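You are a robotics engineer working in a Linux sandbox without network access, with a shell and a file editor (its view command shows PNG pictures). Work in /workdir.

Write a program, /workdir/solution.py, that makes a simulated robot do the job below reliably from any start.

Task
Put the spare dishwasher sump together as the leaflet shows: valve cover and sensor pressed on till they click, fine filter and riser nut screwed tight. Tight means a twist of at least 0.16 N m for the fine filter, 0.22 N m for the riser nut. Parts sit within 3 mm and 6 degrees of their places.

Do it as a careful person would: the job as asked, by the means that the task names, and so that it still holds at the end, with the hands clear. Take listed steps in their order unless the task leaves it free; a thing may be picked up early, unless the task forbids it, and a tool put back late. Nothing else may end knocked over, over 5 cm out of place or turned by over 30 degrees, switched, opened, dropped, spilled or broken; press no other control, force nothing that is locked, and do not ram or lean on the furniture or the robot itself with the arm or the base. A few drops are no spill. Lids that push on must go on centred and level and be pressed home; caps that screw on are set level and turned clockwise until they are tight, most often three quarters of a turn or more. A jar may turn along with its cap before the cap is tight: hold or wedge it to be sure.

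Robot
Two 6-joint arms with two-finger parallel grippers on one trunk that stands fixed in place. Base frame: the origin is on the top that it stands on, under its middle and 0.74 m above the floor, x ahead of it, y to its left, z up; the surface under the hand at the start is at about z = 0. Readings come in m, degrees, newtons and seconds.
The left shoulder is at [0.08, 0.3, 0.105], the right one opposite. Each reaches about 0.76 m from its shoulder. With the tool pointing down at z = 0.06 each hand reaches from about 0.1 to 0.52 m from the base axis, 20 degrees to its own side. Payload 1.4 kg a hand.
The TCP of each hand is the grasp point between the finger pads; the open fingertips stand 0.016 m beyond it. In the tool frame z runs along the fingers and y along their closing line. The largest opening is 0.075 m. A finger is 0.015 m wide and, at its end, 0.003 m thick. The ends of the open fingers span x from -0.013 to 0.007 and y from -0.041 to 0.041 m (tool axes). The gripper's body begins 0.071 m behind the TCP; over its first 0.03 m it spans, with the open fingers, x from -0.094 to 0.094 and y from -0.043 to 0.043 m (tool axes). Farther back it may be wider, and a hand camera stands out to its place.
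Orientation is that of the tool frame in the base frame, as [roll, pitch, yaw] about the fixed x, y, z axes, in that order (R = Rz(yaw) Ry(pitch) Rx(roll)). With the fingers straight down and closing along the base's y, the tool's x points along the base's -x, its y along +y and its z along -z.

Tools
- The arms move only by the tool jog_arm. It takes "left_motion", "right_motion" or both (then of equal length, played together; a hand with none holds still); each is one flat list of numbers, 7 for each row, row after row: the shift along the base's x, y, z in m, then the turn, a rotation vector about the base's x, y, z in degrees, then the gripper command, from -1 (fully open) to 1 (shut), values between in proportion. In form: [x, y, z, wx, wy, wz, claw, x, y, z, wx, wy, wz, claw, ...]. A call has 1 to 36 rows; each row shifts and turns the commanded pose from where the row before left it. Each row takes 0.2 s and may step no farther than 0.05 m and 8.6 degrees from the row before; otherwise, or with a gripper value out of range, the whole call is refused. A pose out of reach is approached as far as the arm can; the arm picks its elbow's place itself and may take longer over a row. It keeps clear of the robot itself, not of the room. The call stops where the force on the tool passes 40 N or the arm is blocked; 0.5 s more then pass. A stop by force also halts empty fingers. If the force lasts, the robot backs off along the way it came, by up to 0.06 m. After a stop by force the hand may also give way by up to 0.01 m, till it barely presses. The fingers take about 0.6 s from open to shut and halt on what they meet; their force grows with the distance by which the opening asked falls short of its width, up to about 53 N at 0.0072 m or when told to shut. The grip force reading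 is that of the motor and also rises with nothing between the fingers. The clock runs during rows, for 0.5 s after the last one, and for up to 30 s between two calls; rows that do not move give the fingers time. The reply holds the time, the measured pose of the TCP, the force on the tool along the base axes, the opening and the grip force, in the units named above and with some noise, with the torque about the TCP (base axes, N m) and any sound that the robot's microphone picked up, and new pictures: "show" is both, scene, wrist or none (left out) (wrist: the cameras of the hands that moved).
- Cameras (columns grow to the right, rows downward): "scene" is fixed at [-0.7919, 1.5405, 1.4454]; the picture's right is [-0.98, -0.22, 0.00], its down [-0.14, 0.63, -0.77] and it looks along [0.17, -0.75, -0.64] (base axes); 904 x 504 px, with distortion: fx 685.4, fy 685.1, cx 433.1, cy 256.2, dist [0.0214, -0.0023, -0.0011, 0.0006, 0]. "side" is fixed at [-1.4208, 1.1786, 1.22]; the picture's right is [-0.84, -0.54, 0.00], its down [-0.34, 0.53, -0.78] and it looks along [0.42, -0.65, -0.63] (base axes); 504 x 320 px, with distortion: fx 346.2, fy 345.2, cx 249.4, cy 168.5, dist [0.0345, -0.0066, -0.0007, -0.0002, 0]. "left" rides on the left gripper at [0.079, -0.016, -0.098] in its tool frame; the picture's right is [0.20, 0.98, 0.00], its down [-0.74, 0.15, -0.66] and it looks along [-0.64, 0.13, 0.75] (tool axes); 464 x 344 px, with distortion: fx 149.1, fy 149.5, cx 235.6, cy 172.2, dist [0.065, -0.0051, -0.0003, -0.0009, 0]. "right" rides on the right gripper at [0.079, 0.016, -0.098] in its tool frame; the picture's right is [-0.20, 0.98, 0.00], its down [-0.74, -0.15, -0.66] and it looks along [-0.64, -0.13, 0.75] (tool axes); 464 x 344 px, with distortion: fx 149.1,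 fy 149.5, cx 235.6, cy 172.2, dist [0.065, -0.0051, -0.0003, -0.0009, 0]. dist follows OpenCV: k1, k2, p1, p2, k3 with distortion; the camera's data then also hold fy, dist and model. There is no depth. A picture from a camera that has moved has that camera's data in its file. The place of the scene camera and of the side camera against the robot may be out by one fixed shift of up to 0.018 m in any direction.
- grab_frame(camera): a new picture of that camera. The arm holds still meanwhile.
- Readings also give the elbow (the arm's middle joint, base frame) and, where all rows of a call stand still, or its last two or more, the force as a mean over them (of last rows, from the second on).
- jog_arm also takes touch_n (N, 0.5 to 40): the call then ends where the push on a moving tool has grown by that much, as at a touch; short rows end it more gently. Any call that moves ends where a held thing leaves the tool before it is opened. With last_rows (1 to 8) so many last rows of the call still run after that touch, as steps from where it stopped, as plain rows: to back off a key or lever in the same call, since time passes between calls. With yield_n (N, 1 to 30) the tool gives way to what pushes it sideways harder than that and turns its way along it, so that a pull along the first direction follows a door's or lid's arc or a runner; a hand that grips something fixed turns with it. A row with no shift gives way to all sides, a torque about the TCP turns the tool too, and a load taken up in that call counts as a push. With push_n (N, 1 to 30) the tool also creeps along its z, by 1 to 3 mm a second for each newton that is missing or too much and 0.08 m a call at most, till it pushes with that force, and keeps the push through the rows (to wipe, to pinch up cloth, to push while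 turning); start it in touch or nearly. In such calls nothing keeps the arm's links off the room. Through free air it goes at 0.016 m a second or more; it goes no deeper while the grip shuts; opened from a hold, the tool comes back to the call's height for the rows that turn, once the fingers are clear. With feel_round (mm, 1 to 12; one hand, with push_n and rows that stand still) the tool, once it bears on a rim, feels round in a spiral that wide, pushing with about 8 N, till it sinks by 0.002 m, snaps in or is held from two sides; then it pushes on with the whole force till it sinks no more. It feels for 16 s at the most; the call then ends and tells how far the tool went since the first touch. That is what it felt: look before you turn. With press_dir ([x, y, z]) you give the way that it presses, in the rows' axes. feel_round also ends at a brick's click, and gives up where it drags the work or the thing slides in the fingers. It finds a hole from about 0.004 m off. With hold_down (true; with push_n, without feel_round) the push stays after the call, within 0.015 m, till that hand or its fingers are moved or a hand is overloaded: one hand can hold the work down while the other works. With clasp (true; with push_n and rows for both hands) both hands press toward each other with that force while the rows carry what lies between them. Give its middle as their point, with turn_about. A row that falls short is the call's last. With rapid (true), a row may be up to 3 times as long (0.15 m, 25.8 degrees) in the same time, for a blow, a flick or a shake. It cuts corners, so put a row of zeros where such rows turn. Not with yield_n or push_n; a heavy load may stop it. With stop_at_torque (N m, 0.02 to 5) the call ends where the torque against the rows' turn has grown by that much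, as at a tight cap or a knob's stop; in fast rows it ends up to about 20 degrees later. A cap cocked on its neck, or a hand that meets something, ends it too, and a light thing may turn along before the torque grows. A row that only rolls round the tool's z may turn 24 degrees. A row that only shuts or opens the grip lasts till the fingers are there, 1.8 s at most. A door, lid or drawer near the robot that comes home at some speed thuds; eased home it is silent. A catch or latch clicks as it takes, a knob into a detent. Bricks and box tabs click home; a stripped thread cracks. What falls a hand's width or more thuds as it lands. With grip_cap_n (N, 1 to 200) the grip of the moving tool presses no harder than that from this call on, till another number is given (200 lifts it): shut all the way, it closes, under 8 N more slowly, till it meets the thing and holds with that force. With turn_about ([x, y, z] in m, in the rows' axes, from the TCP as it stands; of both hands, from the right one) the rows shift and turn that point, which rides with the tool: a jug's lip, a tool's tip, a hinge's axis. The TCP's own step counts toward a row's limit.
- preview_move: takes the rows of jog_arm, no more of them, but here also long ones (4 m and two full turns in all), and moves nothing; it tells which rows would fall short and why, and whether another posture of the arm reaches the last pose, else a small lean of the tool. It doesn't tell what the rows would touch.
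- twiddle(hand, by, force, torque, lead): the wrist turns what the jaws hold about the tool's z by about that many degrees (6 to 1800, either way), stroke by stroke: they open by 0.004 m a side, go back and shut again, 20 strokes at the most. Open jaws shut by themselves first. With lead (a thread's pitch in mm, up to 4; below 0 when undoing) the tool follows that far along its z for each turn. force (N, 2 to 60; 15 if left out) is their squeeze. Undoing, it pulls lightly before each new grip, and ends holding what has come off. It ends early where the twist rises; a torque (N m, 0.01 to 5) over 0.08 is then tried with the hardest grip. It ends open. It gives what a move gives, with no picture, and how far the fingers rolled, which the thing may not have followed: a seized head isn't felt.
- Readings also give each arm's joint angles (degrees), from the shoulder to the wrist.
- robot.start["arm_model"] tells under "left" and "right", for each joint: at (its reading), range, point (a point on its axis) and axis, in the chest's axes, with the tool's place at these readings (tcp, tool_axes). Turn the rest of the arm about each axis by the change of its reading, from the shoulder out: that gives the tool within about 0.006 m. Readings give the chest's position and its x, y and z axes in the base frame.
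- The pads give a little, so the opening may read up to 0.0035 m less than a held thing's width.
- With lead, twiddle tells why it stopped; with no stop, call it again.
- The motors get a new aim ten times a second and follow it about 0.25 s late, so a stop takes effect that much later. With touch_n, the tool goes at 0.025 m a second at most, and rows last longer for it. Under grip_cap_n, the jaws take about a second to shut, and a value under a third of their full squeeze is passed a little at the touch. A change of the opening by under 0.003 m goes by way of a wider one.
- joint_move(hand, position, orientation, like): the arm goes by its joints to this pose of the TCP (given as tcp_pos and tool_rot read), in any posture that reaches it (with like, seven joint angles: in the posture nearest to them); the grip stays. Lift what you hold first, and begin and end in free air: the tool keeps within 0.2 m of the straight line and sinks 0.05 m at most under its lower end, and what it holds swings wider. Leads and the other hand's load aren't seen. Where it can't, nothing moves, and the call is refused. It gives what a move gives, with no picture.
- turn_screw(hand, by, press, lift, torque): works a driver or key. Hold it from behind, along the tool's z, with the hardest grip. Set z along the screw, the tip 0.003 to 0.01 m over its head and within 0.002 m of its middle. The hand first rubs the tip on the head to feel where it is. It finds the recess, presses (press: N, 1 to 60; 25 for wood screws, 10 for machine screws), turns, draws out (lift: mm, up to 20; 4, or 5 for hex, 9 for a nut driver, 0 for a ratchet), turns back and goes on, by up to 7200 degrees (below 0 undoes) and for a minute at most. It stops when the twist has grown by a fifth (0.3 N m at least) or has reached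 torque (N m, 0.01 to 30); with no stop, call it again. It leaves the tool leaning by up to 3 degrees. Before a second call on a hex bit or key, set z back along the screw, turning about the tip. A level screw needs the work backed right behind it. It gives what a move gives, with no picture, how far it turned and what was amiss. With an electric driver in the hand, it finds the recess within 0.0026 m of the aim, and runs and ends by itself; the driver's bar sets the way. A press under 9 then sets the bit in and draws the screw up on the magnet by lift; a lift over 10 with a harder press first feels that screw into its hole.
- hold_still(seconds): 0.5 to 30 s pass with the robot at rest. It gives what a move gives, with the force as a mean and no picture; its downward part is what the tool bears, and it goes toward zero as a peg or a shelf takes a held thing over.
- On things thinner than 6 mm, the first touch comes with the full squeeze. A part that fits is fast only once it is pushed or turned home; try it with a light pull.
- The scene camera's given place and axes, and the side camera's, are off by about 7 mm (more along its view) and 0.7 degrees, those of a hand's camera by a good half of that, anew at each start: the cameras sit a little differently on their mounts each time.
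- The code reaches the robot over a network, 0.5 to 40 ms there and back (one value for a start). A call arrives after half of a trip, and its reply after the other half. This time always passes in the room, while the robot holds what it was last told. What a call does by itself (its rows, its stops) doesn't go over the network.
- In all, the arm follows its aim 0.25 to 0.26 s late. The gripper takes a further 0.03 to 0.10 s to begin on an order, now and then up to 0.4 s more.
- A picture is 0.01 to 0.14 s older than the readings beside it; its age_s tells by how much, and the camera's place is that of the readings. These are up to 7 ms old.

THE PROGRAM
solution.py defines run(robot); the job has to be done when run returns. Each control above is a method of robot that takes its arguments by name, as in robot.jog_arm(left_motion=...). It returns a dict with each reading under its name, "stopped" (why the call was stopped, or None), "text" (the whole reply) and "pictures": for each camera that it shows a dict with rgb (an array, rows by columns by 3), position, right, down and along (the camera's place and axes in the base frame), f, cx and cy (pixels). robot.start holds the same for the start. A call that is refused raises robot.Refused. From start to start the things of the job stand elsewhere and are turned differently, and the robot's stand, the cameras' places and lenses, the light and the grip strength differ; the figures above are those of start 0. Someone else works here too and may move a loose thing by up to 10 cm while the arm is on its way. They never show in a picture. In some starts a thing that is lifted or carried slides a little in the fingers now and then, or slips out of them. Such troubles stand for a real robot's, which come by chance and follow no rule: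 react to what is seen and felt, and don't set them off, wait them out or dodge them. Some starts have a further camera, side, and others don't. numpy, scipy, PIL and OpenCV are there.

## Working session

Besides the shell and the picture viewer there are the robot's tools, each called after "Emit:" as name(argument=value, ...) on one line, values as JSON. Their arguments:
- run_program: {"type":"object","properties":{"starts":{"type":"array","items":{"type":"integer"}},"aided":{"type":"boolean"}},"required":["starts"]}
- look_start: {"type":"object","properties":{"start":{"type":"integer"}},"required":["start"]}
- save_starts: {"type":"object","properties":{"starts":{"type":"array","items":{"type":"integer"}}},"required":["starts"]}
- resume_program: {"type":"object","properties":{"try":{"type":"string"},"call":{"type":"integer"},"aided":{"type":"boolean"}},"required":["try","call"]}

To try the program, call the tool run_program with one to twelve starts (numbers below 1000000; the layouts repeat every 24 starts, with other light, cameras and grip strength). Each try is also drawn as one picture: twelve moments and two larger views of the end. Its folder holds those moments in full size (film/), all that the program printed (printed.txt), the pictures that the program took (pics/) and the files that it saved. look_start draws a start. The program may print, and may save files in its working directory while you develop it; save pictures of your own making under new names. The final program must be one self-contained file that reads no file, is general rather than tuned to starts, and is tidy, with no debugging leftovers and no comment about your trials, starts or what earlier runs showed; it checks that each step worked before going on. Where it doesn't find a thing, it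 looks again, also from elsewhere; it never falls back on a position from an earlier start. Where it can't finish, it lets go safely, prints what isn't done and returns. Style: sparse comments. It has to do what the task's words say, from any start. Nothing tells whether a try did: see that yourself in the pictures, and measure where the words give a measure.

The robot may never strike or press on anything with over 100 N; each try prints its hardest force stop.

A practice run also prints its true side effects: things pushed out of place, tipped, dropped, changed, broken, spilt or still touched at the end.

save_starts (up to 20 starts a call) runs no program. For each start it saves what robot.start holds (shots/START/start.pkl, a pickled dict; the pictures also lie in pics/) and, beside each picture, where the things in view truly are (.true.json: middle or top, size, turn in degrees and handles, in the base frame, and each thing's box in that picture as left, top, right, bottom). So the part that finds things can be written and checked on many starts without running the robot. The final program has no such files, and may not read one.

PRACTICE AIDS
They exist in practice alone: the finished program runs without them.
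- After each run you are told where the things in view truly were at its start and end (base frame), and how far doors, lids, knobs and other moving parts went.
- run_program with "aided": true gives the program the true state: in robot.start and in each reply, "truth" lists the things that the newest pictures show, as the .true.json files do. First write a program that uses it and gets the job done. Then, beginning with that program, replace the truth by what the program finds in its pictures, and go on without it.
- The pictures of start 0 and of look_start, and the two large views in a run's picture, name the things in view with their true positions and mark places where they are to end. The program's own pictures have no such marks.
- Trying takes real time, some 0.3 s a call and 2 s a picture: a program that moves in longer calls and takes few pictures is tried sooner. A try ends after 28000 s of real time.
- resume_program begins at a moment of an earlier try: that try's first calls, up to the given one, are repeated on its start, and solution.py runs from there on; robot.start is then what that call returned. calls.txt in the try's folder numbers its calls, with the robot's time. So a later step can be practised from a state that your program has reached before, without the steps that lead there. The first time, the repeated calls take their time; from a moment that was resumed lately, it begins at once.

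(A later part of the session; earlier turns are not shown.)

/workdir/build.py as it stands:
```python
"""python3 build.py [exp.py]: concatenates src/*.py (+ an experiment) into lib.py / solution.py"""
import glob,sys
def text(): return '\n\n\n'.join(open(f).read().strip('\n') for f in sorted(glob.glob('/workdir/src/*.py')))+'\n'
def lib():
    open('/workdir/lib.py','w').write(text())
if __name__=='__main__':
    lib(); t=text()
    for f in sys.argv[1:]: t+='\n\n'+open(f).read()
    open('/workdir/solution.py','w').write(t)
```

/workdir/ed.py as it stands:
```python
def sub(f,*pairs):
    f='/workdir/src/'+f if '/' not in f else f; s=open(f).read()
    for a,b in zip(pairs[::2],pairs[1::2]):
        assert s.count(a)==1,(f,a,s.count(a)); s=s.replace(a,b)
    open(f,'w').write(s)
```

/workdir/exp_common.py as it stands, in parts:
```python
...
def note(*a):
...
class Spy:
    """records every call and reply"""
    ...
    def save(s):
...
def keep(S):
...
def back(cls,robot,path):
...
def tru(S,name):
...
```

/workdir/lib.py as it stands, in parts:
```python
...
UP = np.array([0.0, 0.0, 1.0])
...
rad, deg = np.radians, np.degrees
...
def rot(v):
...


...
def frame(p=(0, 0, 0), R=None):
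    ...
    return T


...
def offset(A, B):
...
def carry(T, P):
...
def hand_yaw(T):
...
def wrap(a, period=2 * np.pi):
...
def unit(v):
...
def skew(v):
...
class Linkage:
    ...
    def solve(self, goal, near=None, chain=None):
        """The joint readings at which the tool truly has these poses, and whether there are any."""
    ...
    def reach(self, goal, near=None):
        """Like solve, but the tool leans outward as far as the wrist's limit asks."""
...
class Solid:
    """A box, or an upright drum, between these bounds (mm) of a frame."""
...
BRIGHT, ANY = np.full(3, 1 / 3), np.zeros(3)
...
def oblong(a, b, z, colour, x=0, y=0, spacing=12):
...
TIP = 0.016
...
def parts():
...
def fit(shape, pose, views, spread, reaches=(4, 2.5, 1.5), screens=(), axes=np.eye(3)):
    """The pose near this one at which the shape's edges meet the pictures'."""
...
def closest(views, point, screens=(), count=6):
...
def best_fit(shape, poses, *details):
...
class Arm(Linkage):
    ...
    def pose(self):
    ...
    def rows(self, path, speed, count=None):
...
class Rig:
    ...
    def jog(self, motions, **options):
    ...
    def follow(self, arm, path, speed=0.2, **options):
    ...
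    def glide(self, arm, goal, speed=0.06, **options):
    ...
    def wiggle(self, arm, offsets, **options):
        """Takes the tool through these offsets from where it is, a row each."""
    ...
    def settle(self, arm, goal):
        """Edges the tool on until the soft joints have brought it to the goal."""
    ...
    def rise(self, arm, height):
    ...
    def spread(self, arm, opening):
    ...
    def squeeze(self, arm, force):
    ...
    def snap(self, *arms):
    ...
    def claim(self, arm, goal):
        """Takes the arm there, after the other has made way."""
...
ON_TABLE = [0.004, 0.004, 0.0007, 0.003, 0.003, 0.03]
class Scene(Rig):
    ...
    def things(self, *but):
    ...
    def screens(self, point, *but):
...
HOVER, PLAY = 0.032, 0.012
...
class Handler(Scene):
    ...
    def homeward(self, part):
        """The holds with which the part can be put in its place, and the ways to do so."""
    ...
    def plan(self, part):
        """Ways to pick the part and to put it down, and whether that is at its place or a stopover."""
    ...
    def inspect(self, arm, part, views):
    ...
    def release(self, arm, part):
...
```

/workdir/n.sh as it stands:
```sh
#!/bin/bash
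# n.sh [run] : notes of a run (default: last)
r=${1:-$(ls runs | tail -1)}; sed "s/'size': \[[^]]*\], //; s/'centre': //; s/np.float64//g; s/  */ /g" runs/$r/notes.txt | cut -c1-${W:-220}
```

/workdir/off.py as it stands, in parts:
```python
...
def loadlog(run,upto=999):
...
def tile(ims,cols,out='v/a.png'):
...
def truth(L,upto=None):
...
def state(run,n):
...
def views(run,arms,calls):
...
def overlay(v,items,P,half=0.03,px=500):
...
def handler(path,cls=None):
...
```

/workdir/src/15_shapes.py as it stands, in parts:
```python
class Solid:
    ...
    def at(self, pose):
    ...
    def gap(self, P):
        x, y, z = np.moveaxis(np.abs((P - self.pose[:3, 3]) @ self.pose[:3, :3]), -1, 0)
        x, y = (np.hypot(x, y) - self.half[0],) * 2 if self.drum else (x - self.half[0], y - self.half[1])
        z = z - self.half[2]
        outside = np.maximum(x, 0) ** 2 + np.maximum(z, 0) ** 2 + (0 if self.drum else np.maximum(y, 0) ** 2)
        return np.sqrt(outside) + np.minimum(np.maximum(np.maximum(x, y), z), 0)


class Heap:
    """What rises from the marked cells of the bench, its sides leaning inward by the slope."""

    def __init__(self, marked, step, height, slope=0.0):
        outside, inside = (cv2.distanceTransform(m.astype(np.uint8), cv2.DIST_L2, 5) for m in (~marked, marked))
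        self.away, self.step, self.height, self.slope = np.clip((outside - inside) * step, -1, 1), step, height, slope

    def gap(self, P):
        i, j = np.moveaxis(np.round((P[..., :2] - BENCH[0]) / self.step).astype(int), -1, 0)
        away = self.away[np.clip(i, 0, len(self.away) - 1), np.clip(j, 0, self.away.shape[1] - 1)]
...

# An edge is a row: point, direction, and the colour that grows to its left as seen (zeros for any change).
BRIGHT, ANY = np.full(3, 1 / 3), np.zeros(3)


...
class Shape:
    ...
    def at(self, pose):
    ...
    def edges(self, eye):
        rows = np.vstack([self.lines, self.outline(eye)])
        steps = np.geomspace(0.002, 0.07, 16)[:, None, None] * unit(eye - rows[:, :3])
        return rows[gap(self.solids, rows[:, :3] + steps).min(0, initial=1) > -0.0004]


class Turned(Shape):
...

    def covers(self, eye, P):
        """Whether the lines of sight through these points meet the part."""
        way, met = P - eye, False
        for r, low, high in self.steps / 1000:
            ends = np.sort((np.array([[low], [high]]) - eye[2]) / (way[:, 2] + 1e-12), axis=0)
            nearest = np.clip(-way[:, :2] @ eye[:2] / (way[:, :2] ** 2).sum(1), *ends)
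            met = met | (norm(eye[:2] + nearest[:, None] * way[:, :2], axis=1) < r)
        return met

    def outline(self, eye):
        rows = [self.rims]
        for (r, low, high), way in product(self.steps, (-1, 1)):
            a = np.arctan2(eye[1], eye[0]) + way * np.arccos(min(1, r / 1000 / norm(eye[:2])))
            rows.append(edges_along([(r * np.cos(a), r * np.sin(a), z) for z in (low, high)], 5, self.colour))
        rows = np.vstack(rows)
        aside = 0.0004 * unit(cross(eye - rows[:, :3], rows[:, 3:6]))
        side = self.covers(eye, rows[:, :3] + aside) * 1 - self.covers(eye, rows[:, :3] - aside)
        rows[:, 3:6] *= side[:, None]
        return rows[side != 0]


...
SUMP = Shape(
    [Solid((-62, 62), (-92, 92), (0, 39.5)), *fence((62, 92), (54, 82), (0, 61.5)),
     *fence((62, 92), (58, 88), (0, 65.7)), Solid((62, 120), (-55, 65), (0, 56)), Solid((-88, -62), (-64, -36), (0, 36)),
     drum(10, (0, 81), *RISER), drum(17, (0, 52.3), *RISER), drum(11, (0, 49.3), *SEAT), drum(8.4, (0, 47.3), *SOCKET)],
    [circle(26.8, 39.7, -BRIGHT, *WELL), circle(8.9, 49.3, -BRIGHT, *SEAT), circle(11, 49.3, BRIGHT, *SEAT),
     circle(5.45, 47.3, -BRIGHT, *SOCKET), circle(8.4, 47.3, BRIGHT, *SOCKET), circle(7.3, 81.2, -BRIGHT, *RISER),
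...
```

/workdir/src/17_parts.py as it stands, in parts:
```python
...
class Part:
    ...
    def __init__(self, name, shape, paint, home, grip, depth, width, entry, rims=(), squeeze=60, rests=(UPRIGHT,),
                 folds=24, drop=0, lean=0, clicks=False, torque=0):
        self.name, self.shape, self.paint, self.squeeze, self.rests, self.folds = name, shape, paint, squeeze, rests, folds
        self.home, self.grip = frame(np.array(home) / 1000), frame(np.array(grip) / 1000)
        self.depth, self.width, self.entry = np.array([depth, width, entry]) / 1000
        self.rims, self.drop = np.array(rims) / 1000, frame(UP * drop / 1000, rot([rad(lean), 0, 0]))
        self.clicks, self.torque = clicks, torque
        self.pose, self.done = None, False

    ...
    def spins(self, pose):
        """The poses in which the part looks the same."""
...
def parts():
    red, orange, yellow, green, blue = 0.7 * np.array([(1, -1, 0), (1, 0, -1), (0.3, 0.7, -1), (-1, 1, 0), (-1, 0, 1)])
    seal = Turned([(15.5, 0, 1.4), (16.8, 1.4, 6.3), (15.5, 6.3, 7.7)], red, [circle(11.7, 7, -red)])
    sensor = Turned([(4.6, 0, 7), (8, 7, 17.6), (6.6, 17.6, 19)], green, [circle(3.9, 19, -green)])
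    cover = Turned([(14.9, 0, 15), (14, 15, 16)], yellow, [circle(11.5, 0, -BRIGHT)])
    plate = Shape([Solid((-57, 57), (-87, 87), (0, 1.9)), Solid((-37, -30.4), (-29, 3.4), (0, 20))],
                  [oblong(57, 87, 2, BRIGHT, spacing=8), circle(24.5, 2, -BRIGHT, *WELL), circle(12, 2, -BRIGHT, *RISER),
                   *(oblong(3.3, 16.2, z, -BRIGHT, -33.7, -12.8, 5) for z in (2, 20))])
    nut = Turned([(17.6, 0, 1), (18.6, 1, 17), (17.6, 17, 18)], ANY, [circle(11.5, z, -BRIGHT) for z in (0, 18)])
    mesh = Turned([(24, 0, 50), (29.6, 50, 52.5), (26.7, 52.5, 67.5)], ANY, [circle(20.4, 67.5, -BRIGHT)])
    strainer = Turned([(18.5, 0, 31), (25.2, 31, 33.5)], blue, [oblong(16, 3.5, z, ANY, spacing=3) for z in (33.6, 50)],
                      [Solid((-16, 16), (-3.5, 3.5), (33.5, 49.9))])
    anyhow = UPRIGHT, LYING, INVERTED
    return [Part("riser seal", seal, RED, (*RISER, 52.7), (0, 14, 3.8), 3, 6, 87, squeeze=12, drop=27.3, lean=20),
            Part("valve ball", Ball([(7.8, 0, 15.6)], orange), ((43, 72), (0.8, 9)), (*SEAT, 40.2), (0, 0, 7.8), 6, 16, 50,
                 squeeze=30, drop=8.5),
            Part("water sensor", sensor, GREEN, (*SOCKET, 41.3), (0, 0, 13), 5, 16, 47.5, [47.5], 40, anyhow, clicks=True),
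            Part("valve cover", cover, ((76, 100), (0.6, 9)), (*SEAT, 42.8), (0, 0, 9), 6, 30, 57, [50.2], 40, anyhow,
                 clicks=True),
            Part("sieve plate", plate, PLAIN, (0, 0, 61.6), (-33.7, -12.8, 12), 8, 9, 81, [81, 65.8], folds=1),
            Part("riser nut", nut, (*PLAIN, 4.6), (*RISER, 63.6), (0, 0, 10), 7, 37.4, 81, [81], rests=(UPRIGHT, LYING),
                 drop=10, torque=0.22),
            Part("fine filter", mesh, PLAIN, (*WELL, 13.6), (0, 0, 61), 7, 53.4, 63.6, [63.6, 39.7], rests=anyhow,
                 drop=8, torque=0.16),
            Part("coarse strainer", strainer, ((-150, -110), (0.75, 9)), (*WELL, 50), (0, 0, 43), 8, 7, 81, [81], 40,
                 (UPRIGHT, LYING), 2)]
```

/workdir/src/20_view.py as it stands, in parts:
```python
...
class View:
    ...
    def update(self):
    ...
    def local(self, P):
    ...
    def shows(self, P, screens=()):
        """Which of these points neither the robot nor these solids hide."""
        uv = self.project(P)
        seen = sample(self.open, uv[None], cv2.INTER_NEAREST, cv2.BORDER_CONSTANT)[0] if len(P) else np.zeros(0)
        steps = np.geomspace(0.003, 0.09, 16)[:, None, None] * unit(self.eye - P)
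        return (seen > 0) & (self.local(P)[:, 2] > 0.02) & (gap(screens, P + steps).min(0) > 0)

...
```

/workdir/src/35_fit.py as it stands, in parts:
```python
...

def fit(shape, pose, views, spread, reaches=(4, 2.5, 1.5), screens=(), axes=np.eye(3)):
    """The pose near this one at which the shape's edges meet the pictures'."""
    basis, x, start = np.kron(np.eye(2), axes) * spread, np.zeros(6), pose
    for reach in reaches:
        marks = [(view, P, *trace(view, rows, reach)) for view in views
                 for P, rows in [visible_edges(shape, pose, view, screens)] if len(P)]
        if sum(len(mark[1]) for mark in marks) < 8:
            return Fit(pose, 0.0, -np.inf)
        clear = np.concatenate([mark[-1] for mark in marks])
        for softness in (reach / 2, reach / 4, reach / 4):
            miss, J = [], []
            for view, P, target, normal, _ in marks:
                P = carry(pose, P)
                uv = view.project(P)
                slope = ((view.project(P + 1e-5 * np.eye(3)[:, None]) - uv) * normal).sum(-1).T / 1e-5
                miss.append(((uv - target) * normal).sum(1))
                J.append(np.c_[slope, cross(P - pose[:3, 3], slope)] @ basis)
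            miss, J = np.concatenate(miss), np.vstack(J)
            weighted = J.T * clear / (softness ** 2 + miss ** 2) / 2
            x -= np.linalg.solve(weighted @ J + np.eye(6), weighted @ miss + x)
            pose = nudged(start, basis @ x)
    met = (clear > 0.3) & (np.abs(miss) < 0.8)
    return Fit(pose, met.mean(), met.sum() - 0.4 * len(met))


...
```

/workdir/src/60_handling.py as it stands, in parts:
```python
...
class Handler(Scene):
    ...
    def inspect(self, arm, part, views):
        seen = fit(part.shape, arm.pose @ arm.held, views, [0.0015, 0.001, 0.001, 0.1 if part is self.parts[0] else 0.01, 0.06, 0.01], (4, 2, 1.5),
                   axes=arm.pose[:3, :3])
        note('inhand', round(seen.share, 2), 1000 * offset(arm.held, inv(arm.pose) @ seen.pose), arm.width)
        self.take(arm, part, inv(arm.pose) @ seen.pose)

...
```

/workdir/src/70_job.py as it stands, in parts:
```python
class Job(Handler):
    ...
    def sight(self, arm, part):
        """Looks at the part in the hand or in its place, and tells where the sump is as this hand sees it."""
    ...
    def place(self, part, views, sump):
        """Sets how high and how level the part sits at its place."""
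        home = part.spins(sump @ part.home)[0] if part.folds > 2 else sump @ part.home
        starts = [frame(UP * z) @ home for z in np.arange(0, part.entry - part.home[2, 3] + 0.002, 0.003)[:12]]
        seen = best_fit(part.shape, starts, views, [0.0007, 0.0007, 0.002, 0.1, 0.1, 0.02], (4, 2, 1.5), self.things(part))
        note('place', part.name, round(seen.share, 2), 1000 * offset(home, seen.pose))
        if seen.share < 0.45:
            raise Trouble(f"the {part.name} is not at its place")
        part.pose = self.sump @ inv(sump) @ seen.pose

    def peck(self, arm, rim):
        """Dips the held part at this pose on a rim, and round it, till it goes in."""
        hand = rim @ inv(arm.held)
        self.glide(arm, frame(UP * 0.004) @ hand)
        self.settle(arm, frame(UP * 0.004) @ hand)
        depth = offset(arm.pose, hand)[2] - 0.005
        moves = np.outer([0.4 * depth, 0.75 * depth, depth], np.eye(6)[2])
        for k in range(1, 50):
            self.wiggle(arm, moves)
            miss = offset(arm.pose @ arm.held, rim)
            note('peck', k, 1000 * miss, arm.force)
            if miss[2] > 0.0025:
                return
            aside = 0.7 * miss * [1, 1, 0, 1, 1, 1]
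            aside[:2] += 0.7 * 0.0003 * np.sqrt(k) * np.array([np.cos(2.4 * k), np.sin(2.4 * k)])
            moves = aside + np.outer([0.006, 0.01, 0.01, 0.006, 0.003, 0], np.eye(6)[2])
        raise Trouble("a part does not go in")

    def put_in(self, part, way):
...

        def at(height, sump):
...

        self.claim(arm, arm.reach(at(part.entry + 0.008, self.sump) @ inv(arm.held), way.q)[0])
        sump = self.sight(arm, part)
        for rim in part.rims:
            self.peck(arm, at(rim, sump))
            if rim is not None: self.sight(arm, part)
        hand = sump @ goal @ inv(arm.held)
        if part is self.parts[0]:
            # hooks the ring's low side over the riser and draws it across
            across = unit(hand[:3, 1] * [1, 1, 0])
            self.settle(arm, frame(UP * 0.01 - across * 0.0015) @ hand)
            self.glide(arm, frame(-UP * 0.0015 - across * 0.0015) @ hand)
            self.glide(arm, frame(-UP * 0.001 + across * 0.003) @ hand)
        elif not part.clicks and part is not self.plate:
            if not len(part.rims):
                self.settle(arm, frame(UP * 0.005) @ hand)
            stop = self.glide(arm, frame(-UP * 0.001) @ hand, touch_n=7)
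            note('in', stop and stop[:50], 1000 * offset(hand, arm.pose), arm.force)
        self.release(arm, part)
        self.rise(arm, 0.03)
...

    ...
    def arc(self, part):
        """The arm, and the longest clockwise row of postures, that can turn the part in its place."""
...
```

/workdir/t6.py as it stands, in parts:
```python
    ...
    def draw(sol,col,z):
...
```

View /workdir/v/a.png

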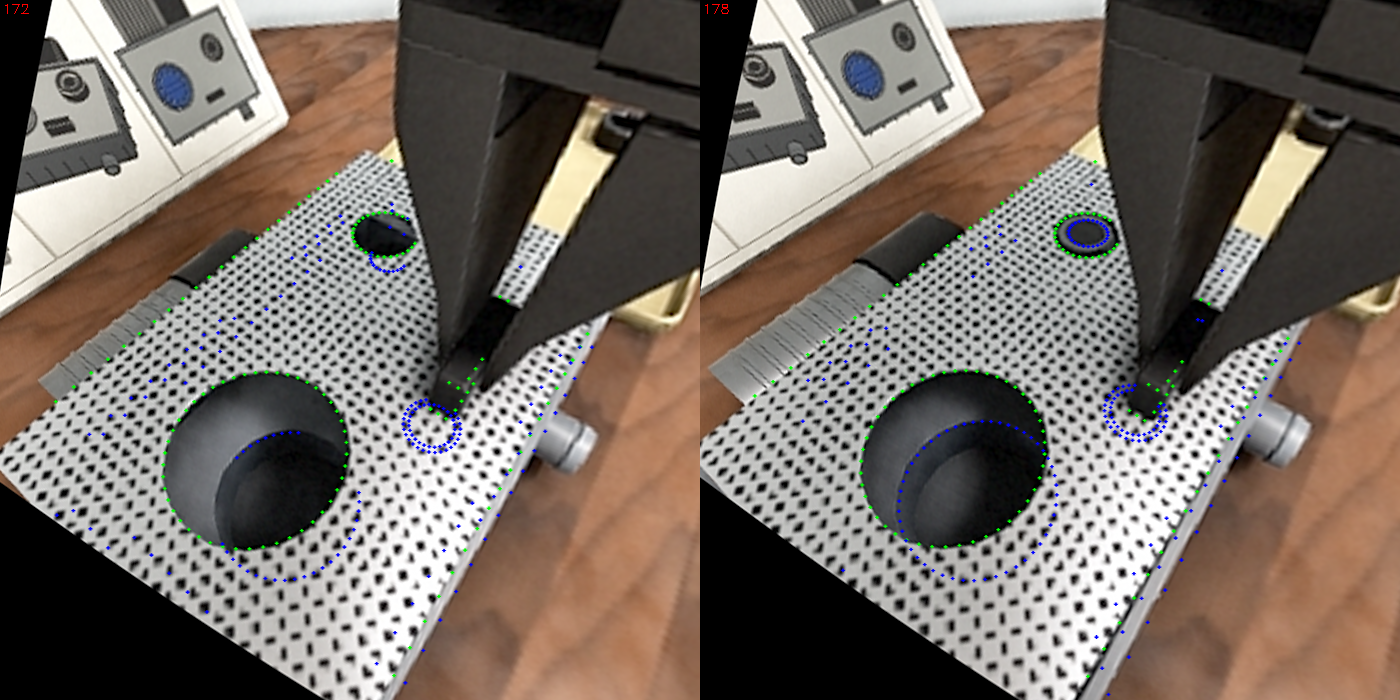

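```bash
cd /workdir && python3 - <<'E'
from ed import sub
sub('15_shapes.py','''        return np.sqrt(outside) + np.minimum(np.maximum(np.maximum(x, y), z), 0)
''','''        return np.sqrt(outside) + np.minimum(np.maximum(np.maximum(x, y), z), 0)

    def blocks(self, P, eye, inset=0.0):
        """Whether the lines from these points to the eye pass through, deeper than the inset."""
        P, way, half = (P - self.pose[:3, 3]) @ self.pose[:3, :3], (eye - P) @ self.pose[:3, :3] + 1e-12, self.half - inset
        enter, leave = np.sort((np.array([[-half], [half]]) - P) / way, axis=0)
        if self.drum:
            a, b, c = ((u[:, :2] * v[:, :2]).sum(1, keepdims=True) for u, v in ((way, way), (P, way), (P, P)))
            root = np.sqrt(np.maximum(b * b - a * (c - half[0] ** 2), 0))
            enter[:, :2], leave[:, :2] = (-b - root) / a, (-b + root) / a
        return np.maximum(enter.max(1), 0) < np.minimum(leave.min(1), 1)
''','''

# An edge is a row''','''

def hidden(solids, P, eye, lead=0.0, inset=0.0):
    """Which points the solids hide, leaving out the first stretch of the way to the eye."""
    P = P + lead * unit(eye - P)
    return reduce(np.logical_or, (solid.blocks(P, eye, inset) for solid in solids), np.zeros(len(P), bool))


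# An edge is a row''','''        steps = np.geomspace(0.002, 0.07, 16)[:, None, None] * unit(eye - rows[:, :3])
        return rows[gap(self.solids, rows[:, :3] + steps).min(0, initial=1) > -0.0004]
''','''        return rows[~hidden(self.solids, rows[:, :3], eye, 0.002, 0.0002)]
''','''    def covers(self, eye, P):
        """Whether the lines of sight through these points meet the part."""
        way, met = P - eye, False
        for r, low, high in self.steps / 1000:
            ends = np.sort((np.array([[low], [high]]) - eye[2]) / (way[:, 2] + 1e-12), axis=0)
            nearest = np.clip(-way[:, :2] @ eye[:2] / (way[:, :2] ** 2).sum(1), *ends)
            met = met | (norm(eye[:2] + nearest[:, None] * way[:, :2], axis=1) < r)
        return met

''','','''        side = self.covers(eye, rows[:, :3] + aside) * 1 - self.covers(eye, rows[:, :3] - aside)
''','''        left, right = (hidden(self.solids[:len(self.steps)], rows[:, :3] + a, eye, -0.1) for a in (aside, -aside))
        side = left * 1 - right
''')
sub('20_view.py','''        steps = np.geomspace(0.003, 0.09, 16)[:, None, None] * unit(self.eye - P)
        return (seen > 0) & (self.local(P)[:, 2] > 0.02) & (gap(screens, P + steps).min(0) > 0)''',
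'''        return (seen > 0) & (self.local(P)[:, 2] > 0.02) & ~hidden(screens, P, self.eye, 0.003)''')
E
python3 - <<'E'
from off import *
d,arms=state('019_start24',169); P=parts(); pl=P[4]; ims=[]
for v in views('019_start24',arms,[169,172,178]):
    p=v.hand@v.arm.held
    f=fit(pl.shape,p,[v],[0.003]*3+[0.03]*3,(4,2,1.5,1.5)); s=fit(SUMP,d['sump'],[v],ON_TABLE,(4,2,1.5),pl.shape.at(f.pose))
    print(v.i,f.share,1000*offset(v.arm.held,inv(v.hand)@f.pose),'sump',s.share,s.merit,1000*offset(d['sump'],s.pose),1000*offset(d['sump'],f.pose),v.truth['sieve plate']['centre'])
    if v.i!=172: ims.append(overlay(v,[(pl.shape,f.pose)],carry(f.pose,[-0.0337,-0.0128,0.01]),0.03,480))
p=state('009_start24',48)[0]['parts'][4]['pose']
L,arms,V=loadlog('009_start24',48)
for a,x in zip(arms,d['arms']): a.errors=x['errors']
for v in V: v.update()
c=carry(p,[-0.0337,-0.0128,0.01])
for v in closest(V,c,count=4): ims.append(overlay(v,[(pl.shape,p)],c,0.03,480))
tile(ims,3)
E
```

```text
169 0.6287878787878788 [-0.0065  0.0775 -0.0776  3.6215 -0.1041  1.2322] sump 0.0 -inf [0. 0. 0. 0. 0. 0.] [  -71.9143   299.7808    42.9394    10.2447    -2.2573 -1862.9407] [0.226, 0.458, 0.052]
172 0.75 [ 0.0444 -1.0959 -1.6778 18.2749 18.9449 -8.5161] sump 1.0 9.0 [ 0.4859 -0.0196 -0.0018 -0.0041  0.0161 -4.0342] [ 0.3038  1.8624 94.109  16.5718 35.5078 12.9112] [0.303, 0.161, 0.102]
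178 0.6666666666666666 [-0.0674  0.0864  0.2311 -9.9209  5.9332 -2.8161] sump 0.9411764705882353 27.599999999999998 [ 0.9658  0.5383  0.105  -0.1635 -0.0106  1.7848] [  0.8428   0.5231  77.4497 -12.4922 -15.7598  -9.2062] [0.301, 0.16, 0.088]
```

View /workdir/v/a.png

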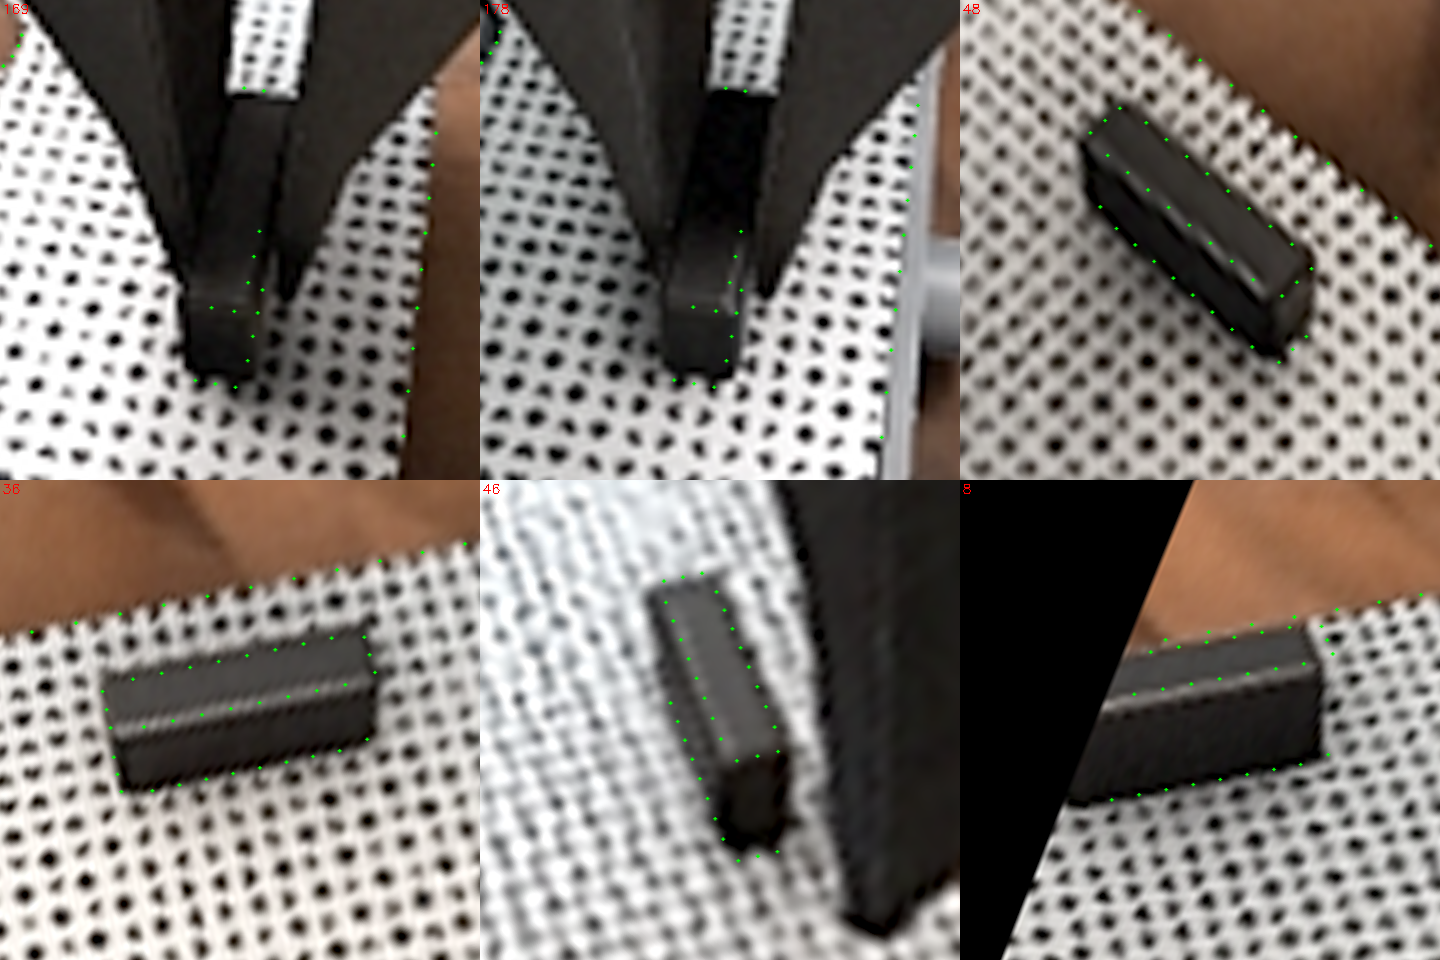

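```bash
cd /workdir && python3 - <<'E'
from ed import sub
sub('35_fit.py','screens=(), axes=np.eye(3)):','screens=(), about=None):','''    basis, x, start = np.kron(np.eye(2), axes) * spread, np.zeros(6), pose
''','''    about = frame(pose[:3, 3]) if about is None else about
    basis, x, start = np.kron(np.eye(2), about[:3, :3]) * spread, np.zeros(6), pose
    basis[:3] += skew(about[:3, 3] - pose[:3, 3]) @ basis[3:]
''')
sub('60_handling.py','''[0.0015, 0.001, 0.001, 0.1 if part is self.parts[0] else 0.01, 0.06, 0.01], (4, 2, 1.5),
                   axes=arm.pose[:3, :3])''','''[0.0015, 0.001, 0.001, 0.04, 0.06, 0.03], (4, 2, 1.5),
                   about=arm.pose @ frame(UP * (TIP - part.depth)))''')
sub('17_parts.py','Solid((-37, -30.4), (-29, 3.4), (0, 20))','Solid((-37.6, -29.8), (-29, 3.4), (0, 19.5))','*(oblong(3.3, 16.2, z, -BRIGHT, -33.7, -12.8, 5) for z in (2, 20))','*(oblong(a, 16.2, z, -BRIGHT, -33.7, -12.8, 5) for a, z in ((3.9, 2), (3.4, 19.8)))')
E
python3 - <<'E'
from off import *
S=handler('runs/019_start24/state_69.pkl',Job); ims=[]
for i,k in ((76,0),(97,1),(122,2),(157,3)):
    v=views('019_start24',S.arms,[i])[0]; part=S.parts[k]; s=fit(SUMP,S.sump,[v],ON_TABLE,(4,2,1.5)).pose; home=s@part.home
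    for z in np.arange(0,0.013,0.003):
        f=fit(part.shape,frame(UP*z)@home,[v],[0.0007,0.0007,0.002,0.1,0.1,0.02],(4,2,1.5),SUMP.at(s)); print(i,round(f.share,2),round(f.merit,1),(1000*offset(home,f.pose)).round(1))
    ims.append(overlay(v,[(part.shape,home,SUMP.at(s))],home[:3,3]+UP*0.008,0.026,380))
tile(ims,4)
E
```

```text
76 0.85 27.6 [  -0.1   -0.1    3.2 -130.4  -11.1   -0. ]
76 0.85 28.2 [  -0.1    0.2    4.3 -147.   -11.2   -0. ]
76 0.87 28.6 [  -0.1    0.3    5.3 -165.9  -11.2   -0. ]
76 0.83 26.8 [  -0.2    0.5    6.9 -206.3   -5.5   -0. ]
76 0.81 26.4 [  -0.2    0.9    8.8 -236.    -8.8   -0.1]
97 1.0 9.6 [ 0.  -0.3  0.3 44.4  0.8 -0. ]
97 1.0 10.8 [ -0.2  -0.2   1.   39.9 -36.2  -0. ]
97 1.0 13.2 [ -0.3  -0.2   1.8  33.4 -60.   -0.1]
97 0.44 1.2 [  -0.6   -0.1    5.    16.9 -100.8   -0.1]
97 0.07 -8.8 [ 0.  -0.2 12.2 32.9  3.  -0. ]
122 0.91 29.2 [ 0.3  0.4 -1.2 -6.   0.2  0. ]
122 0.91 29.2 [  0.3   0.1   0.   11.9 -13.2   0. ]
122 0.68 14.0 [  0.2  -0.3   1.7  24.6 -13.7  -0. ]
122 0.52 5.6 [  0.4   0.4  10.2 -29.5  -4.9   0. ]
122 0.52 5.2 [  0.3   0.   11.6  -7.6 -17.2  -0. ]
157 0.87 21.6 [  0.4   0.4  -0.4 -13.    3.2  -0. ]
157 0.87 21.6 [  0.3   0.2   0.1 -10.   -3.9   0. ]
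157 0.85 20.6 [ 0.2  0.1  0.6  6.5 -0.8  0. ]
157 0.5 4.4 [   0.5    0.7   11.6 -137.4   40.    -0. ]
157 0.52 5.2 [  0.4   0.4  13.1 -96.4  22.5   0.1]
```

View /workdir/v/a.png

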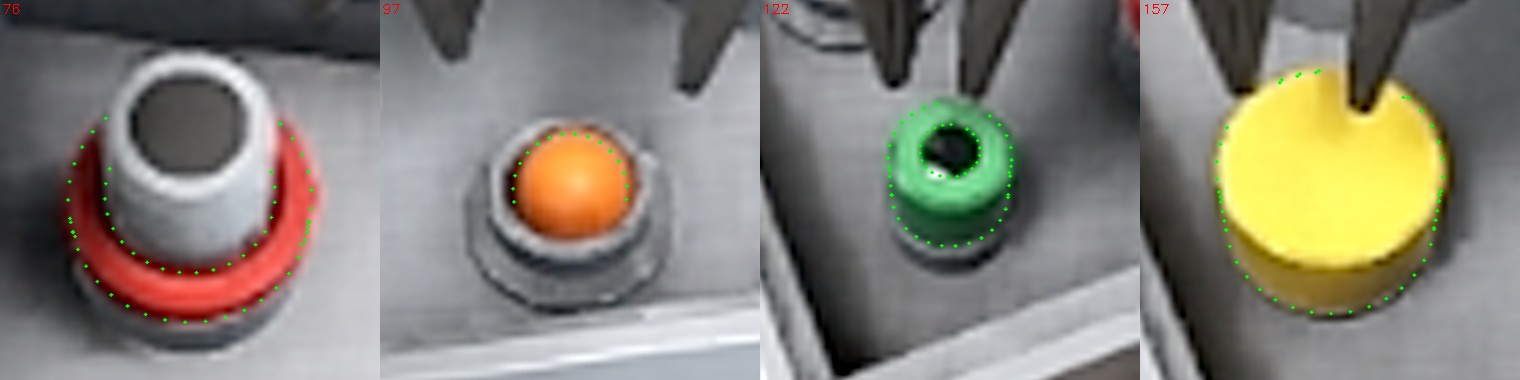

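```bash
cd /workdir && python3 - <<'E'
from ed import sub
sub('17_parts.py','drop=0, lean=0, clicks','drop=0, lean=(0, 0), draw=(0, 0), clicks','rot([rad(lean), 0, 0]))','rot(rad([*lean, 0])))',
'self.clicks, self.torque = clicks, torque','self.draw, self.clicks, self.torque = np.r_[draw, 0] / 1000, clicks, torque',
'87, squeeze=12, drop=27.3, lean=20),','87, squeeze=12,\n                 drop=27.3, lean=(20, 0), draw=(0, 3)),','8, 9, 81, [81, 65.8], folds=1),','8, 9, 83, [82.2], folds=1,\n                 drop=6.3, lean=(2.5, -2.5), draw=(-2.5, -2.5)),')
sub('70_job.py','''        home = part.spins(sump @ part.home)[0] if part.folds > 2 else sump @ part.home
        starts = [frame(UP * z) @ home for z in np.arange(0, part.entry - part.home[2, 3] + 0.002, 0.003)[:12]]
        seen = best_fit(part.shape, starts, views, [0.0007, 0.0007, 0.002, 0.1, 0.1, 0.02], (4, 2, 1.5), self.things(part))
''','''        home, screens = sump @ part.home, self.screens(part.middle, part)
        fits = [fit(part.shape, frame(UP * z) @ home, views, [0.0007, 0.0007, 0.002] + [0.015 + 4 * z] * 3, (4, 2, 1.5), screens)
                for z in np.arange(0, part.entry - part.home[2, 3], 0.003)[:11]]
        seen = max(fits, key=lambda seen: seen.share - 5 * seen.pose[2, 3])
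''','''        for k in range(1, 50):
            self.wiggle(arm, moves)
''','''        spiral = [0.0003 * np.sqrt(k) * np.array([np.cos(2.4 * k), np.sin(2.4 * k), 0, 0, 0, 0]) for k in range(60)]
        for here, there in zip(spiral, spiral[1:]):
            self.wiggle(arm, moves)
''',"note('peck', k, ","note('peck', ",'''            aside = 0.7 * miss * [1, 1, 0, 1, 1, 1]
            aside[:2] += 0.7 * 0.0003 * np.sqrt(k) * np.array([np.cos(2.4 * k), np.sin(2.4 * k)])
''','''            aside = 0.7 * (miss + here) * [1, 1, 0, 1, 1, 1] + there - here
''','''        if part is self.parts[0]:
            # hooks the ring's low side over the riser and draws it across
            across = unit(hand[:3, 1] * [1, 1, 0])
            self.settle(arm, frame(UP * 0.01 - across * 0.0015) @ hand)
            self.glide(arm, frame(-UP * 0.0015 - across * 0.0015) @ hand)
            self.glide(arm, frame(-UP * 0.001 + across * 0.003) @ hand)
        elif not part.clicks and part is not self.plate:
            if not len(part.rims):
                self.settle(arm, frame(UP * 0.005) @ hand)
            stop = self.glide(arm, frame(-UP * 0.001) @ hand, touch_n=7)
            note('in', stop and stop[:50], 1000 * offset(hand, arm.pose), arm.force)
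''','''        draw = (sump @ goal)[:3, :3] @ part.draw * [1, 1, 0]
        if not part.clicks:
            self.settle(arm, frame(UP * 0.007 - 0.4 * draw) @ hand)
            stop = self.glide(arm, frame(-UP * 0.001 - 0.4 * draw) @ hand, touch_n=7)
            note('in', stop and stop[:50], 1000 * offset(hand, arm.pose), arm.force)
        if draw.any():
            self.glide(arm, frame(-UP * 0.0005 + draw) @ hand)
            note('draw', 1000 * offset(hand, arm.pose), arm.force)
''','''            if rim is not None: self.sight(arm, part)
''','''            self.sight(arm, part)
''')
E
cat > exp_ins.py <<'E'
def fetch(S,part):
    for k in range(4):
        pick,put,final=S.plan(part); arm=pick.arm
        if S.pick(part,pick):
            S.inspect(arm,part,S.snap(arm))
            if final: keep(S); return put
            S.claim(arm,arm.reach(frame(UP*HOVER)@put.hand,put.q)[0]); S.inspect(arm,part,S.snap(arm)); hand=put.hand@inv(put.hold)@inv(arm.held)
            stop=S.glide(arm,frame(-UP*0.002)@hand,touch_n=7); note('setdown',stop,1000*offset(hand,arm.pose)); S.release(arm,part); S.rise(arm,HOVER); S.snap(arm); note(tru(S,part.name),1000*part.middle)
E
cat > exp11.py <<'E'
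def run(robot):
    robot=Spy(robot); S=back(Job,robot,'/workdir/runs/019_start24/state_169.pkl'); seal,ball,sensor,cover,plate,nut,mesh,strainer=S.parts; S.heard=''; arm=S.arms[0]
    try:
        put=min(S.homeward(plate)[1][:2],key=lambda w:norm(offset(w.hold,inv(arm.held)))); S.put_in(plate,put); keep(S); note([t for t in S.reply['truth'] if t['name']==plate.name])
        S.put_in(nut,fetch(S,nut)); keep(S)
        note([round(w.cost,2) for w in S.arc(nut)])
    except Exception: print(traceback.format_exc())
    finally: robot.save()
E
python3 build.py exp_common.py exp_ins.py exp11.py
```

```text
(no output)
```

Emit:
resume_program(try="019_start24", call=169, aided=true)

```text
start 24: the program ran to its end; ended at 333 s after 48 calls; force stops 0; side effects: none; picture: runs/020_start24/film.png
truly, at the start (base frame, m): spare sump unit middle [0.319, 0.159, 0.041], turned -91.0 degrees; riser seal middle [0.207, 0.387, 0.016], turned -81.0 degrees; sieve plate middle [0.227, 0.458, 0.025], turned 161.0 degrees; coarse strainer middle [0.376, -0.162, 0.029], turned 140.0 degrees; valve cover middle [0.31, -0.104, 0.012], turned 136.0 degrees; water sensor middle [0.107, -0.017, 0.01], turned -61.0 degrees; fine filter middle [0.303, -0.259, 0.034], turned -104.0 degrees; riser nut middle [0.281, -0.165, 0.013], turned 38.0 degrees; red tea towel middle [0.35, -0.327, 0.02], its own corners [[0.226, -0.326, 0.001], [0.316, -0.373, 0.001], [0.474, -0.258, 0.001], [0.396, -0.364, 0.02]], 19% lying open; blue parts tray middle [0.284, 0.399, 0.008], turned -81.0 degrees; beige parts tray middle [0.309, -0.091, 0.007], turned -88.0 degrees; sump leaflet middle [0.61, 0.17, 0.133], turned -91.0 degrees; linen box middle [0.311, 0.156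, -0.137], turned 0.0 degrees; green glass cloth middle [0.303, 0.647, 0.022], its own corners [[0.358, 0.699, 0.007], [0.318, 0.6, 0.001], [0.367, 0.617, 0.032], [0.238, 0.773, 0.001]], 25% lying open; new impeller middle [0.361, 0.316, -0.3], turned -90.0 degrees; axle cap middle [0.351, -0.222, -0.301], turned -90.0 degrees
truly, at the end (base frame, m): spare sump unit middle [0.319, 0.159, 0.041], turned -91.0 degrees; riser seal middle [0.32, 0.111, 0.057], turned 42.0 degrees; sieve plate middle [0.301, 0.159, 0.072], turned -92.0 degrees; coarse strainer middle [0.376, -0.162, 0.029], turned 140.0 degrees; valve cover middle [0.273, 0.148, 0.051], turned 75.0 degrees; fine filter middle [0.303, -0.259, 0.034], turned -104.0 degrees; riser nut middle [0.32, 0.111, 0.082], turned 61.0 degrees; red tea towel middle [0.35, -0.327, 0.02], its own corners [[0.226, -0.326, 0.001], [0.316, -0.373, 0.001], [0.474, -0.258, 0.001], [0.396, -0.364, 0.02]], 19% lying open; beige parts tray middle [0.309, -0.091, 0.007], turned -88.0 degrees; linen box middle [0.311, 0.156, -0.137], turned 0.0 degrees; sump leaflet middle [0.61, 0.17, 0.133], turned -91.0 degrees; blue parts tray middle [0.284, 0.398, 0.008], turned -81.0 degrees; drain pump motor middle [0.361, 0.156, -0.271], turned -90.0 degrees; spare spray arm middle [0.181, 0.156, -0.286], turned -90.0 degrees; scrap tray middle [0.361, -0.004, -0.306], turned -90.0 degrees
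```

```bash
cd /workdir && ./n.sh | cut -c1-200 | head -50
```

```text
172 inhand 0.7 [ -0. -0.5 -0.6 5.7 17.9 -11.9] 0.0094
172 sump 0.95 [ 0.3 -0. -0. 0. -0. -5.8] {[0.302, 0.161, 0.102], 'tilt': 3}
175 peck [0.7 0.3 3.9 0.4 9.3 2.7] [ 1.8 -1.3 -0.8]
176 inhand 0.54 [ 0. 0.3 0.3 8.7 -3.4 -5. ] 0.0094
176 sump 0.89 [ 0.4 -0. 0.5 -0.6 -0. -0.7] {[0.301, 0.159, 0.087], 'tilt': 4}
178 in None [ 1.3 0.6 0.8 -2.2 -2.6 -4.7] [-1.7 1.8 -1.8]
179 draw [-1.2 -0.9 1.1 -1.9 -3.8 11. ] [2.1 0.1 0.5]
182 sump 0.96 [ 0.8 0.3 0.5 -0.2 -0.1 -1.2] {[0.301, 0.159, 0.072], 'tilt': 0}
182 place sieve plate 0.73 [-0.2 -0.1 0.3 10.6 13.7 -0.6]
182 KEEP
182 [{'name': 'sieve plate', [0.301, 0.159, 0.072], 'yaw': -92.0, 'tilt': 0, 'foot_top_z': [0.062, 0.082]}]
185 hover riser nut 0.05 [ 3.3 1.7 0. 0.1 -0. -0. ]
192 find riser nut (array([ 305.4, -113. , 13. ]), (0.0017599226148885055))
194 hover riser nut 0.84 [ 2.2 -0.1 -0. 0.1 -0.3 0. ]
200 down None [ 0.1 0.2 -0.8 2.5 2.5 -2. ]
201 grip 0.0362 53.4 [ 0.3 0.2 -0.3 1.3 1.2 -3.8]
203 inhand 0.73 [ 2. -0.1 -0.4 48.2 29.6 -0.9] 0.0362
203 KEEP
205 inhand 0.75 [ -0.1 -0.1 0.1 -1.2 -57.9 -1. ] 0.0362
205 sump 0.88 [ 0. 0.3 0.2 0.6 -0.2 0.5] {[0.32, 0.109, 0.1], 'tilt': 3}
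209 peck [0.2 1. 2.8 7.4 0.6 7.7] [0.2 0.3 0.4]
210 inhand 0.79 [ 0.5 -0.4 -0.6 -12.8 -3. -1.2] 0.0362
210 sump 0.87 [-0.4 -0.7 0.2 -0.7 0.3 -2.2] {[0.321, 0.112, 0.087], 'tilt': 3}
214 in None [ 0.3 -0.2 1.6 -5.8 -4. -0.2] [ 1.3 -1.3 0.2]
217 sump 0.9 [-0.5 -0.4 0.3 0.3 -0. -3.3] {[0.32, 0.111, 0.082], 'tilt': 0}
217 place riser nut 0.82 [ 0.4 -0. 8.9 17.3 -25.6 0.2]
217 KEEP
217 [(0.41), (0.41), (0.41), (0.41), (0.41), (0.42), (0.42), (0.42), (0.42), (0.43), (0.43), (0.43), (0.43)]
```

```bash
cd /workdir
cat > exp12.py <<'E'
def run(robot):
    robot=Spy(robot); S=back(Job,robot,'/workdir/runs/020_start24/state_217.pkl'); seal,ball,sensor,cover,plate,nut,mesh,strainer=S.parts; S.heard=''; part=nut
    def T(name): return [(t['centre'],t['yaw'],t['tilt']) for t in S.reply['truth'] if t['name']==name]
    try:
        arc=S.arc(part); arm=arc[0].arm; hands=np.array([frame(UP*0.005)@w.hand for w in arc]); Q=arm.solve(hands,np.array([w.q for w in arc]))[0]
        arm.opening=part.width+PLAY; S.claim(arm,arm.reach(frame(UP*0.025)@hands[0],Q[0])[0]); S.glide(arm,hands[0])
        for k in range(10):
            S.settle(arm,hands[0]); S.squeeze(arm,60); w=arm.width
            rows=arm.rows(Q,0.2,30); rows[:,2]-=0.002/len(rows)
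            stop=S.jog({arm:rows},stop_at_torque=0.3); y=deg(wrap(hand_yaw(arm.pose)-hand_yaw(hands[0]))); tq=arm.torque.copy()
            S.snap(arm); note(k,w,round(y,1),1000*(arm.pose[:3,3]-hands[0][:3,3]),arm.force,(100*tq).round(),(100*arm.torque).round(),stop and stop[:90],S.heard,T(part.name),T('spare sump unit')[0][1])
            S.spread(arm,part.width+PLAY)
            if stop and abs(y)<15: break
            i=int(np.argmin(np.abs(Q-arm.q).max(1))); S.follow(arm,Q[i::-1])
        S.rise(arm,0.03); S.sight(arm,part); keep(S)
    except Exception: print(traceback.format_exc())
    finally: robot.save()
E
python3 build.py exp_common.py exp_ins.py exp12.py
```

```text
(no output)
```

Emit:
resume_program(try="020_start24", call=217, aided=true)

```text
start 24: the program ran to its end; ended at 498 s after 71 calls; force stops 0; side effects: none; picture: runs/021_start24/film.png
truly, at the start (base frame, m): spare sump unit middle [0.319, 0.159, 0.041], turned -91.0 degrees; riser seal middle [0.207, 0.387, 0.016], turned -81.0 degrees; sieve plate middle [0.227, 0.458, 0.025], turned 161.0 degrees; coarse strainer middle [0.376, -0.162, 0.029], turned 140.0 degrees; valve cover middle [0.31, -0.104, 0.012], turned 136.0 degrees; water sensor middle [0.107, -0.017, 0.01], turned -61.0 degrees; fine filter middle [0.303, -0.259, 0.034], turned -104.0 degrees; riser nut middle [0.281, -0.165, 0.013], turned 38.0 degrees; red tea towel middle [0.35, -0.327, 0.02], its own corners [[0.226, -0.326, 0.001], [0.316, -0.373, 0.001], [0.474, -0.258, 0.001], [0.396, -0.364, 0.02]], 19% lying open; blue parts tray middle [0.284, 0.399, 0.008], turned -81.0 degrees; beige parts tray middle [0.309, -0.091, 0.007], turned -88.0 degrees; sump leaflet middle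 [0.61, 0.17, 0.133], turned -91.0 degrees; linen box middle [0.311, 0.156, -0.137], turned 0.0 degrees; green glass cloth middle [0.303, 0.647, 0.022], its own corners [[0.358, 0.699, 0.007], [0.318, 0.6, 0.001], [0.367, 0.617, 0.032], [0.238, 0.773, 0.001]], 25% lying open; new impeller middle [0.361, 0.316, -0.3], turned -90.0 degrees; axle cap middle [0.351, -0.222, -0.301], turned -90.0 degrees
truly, at the end (base frame, m): spare sump unit middle [0.319, 0.159, 0.041], turned -91.0 degrees; sieve plate middle [0.301, 0.159, 0.072], turned -92.0 degrees; coarse strainer middle [0.376, -0.162, 0.029], turned 140.0 degrees; fine filter middle [0.303, -0.259, 0.034], turned -104.0 degrees; riser nut middle [0.32, 0.111, 0.073], turned 53.0 degrees; beige parts tray middle [0.309, -0.091, 0.007], turned -88.0 degrees; red tea towel middle [0.35, -0.327, 0.02], its own corners [[0.226, -0.326, 0.001], [0.316, -0.373, 0.001], [0.474, -0.258, 0.001], [0.396, -0.364, 0.02]], 19% lying open; linen box middle [0.311, 0.156, -0.137], turned 0.0 degrees; sump leaflet middle [0.61, 0.17, 0.133], turned -91.0 degrees; blue parts tray middle [0.284, 0.398, 0.008], turned -81.0 degrees; drain pump motor middle [0.361, 0.156, -0.271], turned -90.0 degrees; scrap tray middle [0.361, -0.004, -0.306], turned -90.0 degrees; spare spray arm middle [0.181, 0.156, -0.286], turned -90.0 degrees
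```

```bash
cd /workdir && W=300 ./n.sh | head -50
```

```text
223 0 0.0364 -119.5 [ 0.5 -1.1 -1.4] [0.3 0.5 1.1] [-3. -2. 6.] [ 4. -5. 4.] None [([0.32, 0.111, 0.081], -59.0, 0)] -91
229 1 0.0368 -119.4 [ 0.8 -1.3 -1.9] [-0.1 -0.6 0.1] [ 11. -13. 4.] [ 6. -6. 2.] None [([0.32, 0.111, 0.08], -178.0, 0)] -91
235 2 0.0368 -119 [ 0.1 -0.4 -0.7] [ 1. -1.7 1.8] [16. 5. 7.] [4. 1. 2.] None [([0.32, 0.111, 0.079], 64.0, 0)] -91
242 3 0.0366 -118.9 [ 0.1 -0.8 -0.8] [ 0.3 0.3 -0.1] [ -6. -14. 5.] [ 4. -15. 6.] None [([0.32, 0.111, 0.078], -56.0, 0)] -91
251 4 0.0364 -119.3 [-0.1 -0.8 -1.1] [ 0.3 -0.5 0.8] [ 3. -5. 4.] [3. 1. 6.] None [([0.32, 0.111, 0.077], -174.0, 0)] -91
258 5 0.0366 -119 [ 0.1 0.3 -1.3] [-0.1 -1.8 -0.2] [26. 2. 8.] [22. -8. 1.] None [([0.32, 0.111, 0.076], 67.0, 0)] -91
265 6 0.0368 -119.3 [ 0.2 -1. -1.9] [-1. 0. -0.6] [ 5. -33. 5.] [ 8. -16. 5.] None [([0.32, 0.111, 0.075], -52.0, 0)] -91
271 7 0.0364 -119.4 [ 0.5 -1.1 -1.5] [-0.4 -0.4 0. ] [ 12. -32. 7.] [ 10. -17. 10.] None [([0.32, 0.111, 0.074], -172.0, 0)] -91
278 8 0.0364 -119.1 [ 0.6 -0.6 -1.1] [-0.2 -1. -0.1] [ 25. -13. 4.] [ 29. -17. 2.] None [([0.32, 0.111, 0.073], 70.0, 0)] -91
284 9 0.0368 -16.7 [-0.4 -0.7 -0.1] [0. 0.3 0.4] [-30. -24. -1.] [-1. 4. -6.] stopped in row 7 (left hand): the torque grew by the amount asked; the commanded pose is n [([0.32, 0.111, 0.073], 53.0, 0)] -91
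288 sump 0.88 [-0.3 -0.5 0.1 0. -0. -1.8] {[0.32, 0.111, 0.073], 'tilt': 0}
288 place riser nut 0.82 [ 0.1 -0.4 1.1 33.3 -26.8 0.2]
288 KEEP
```

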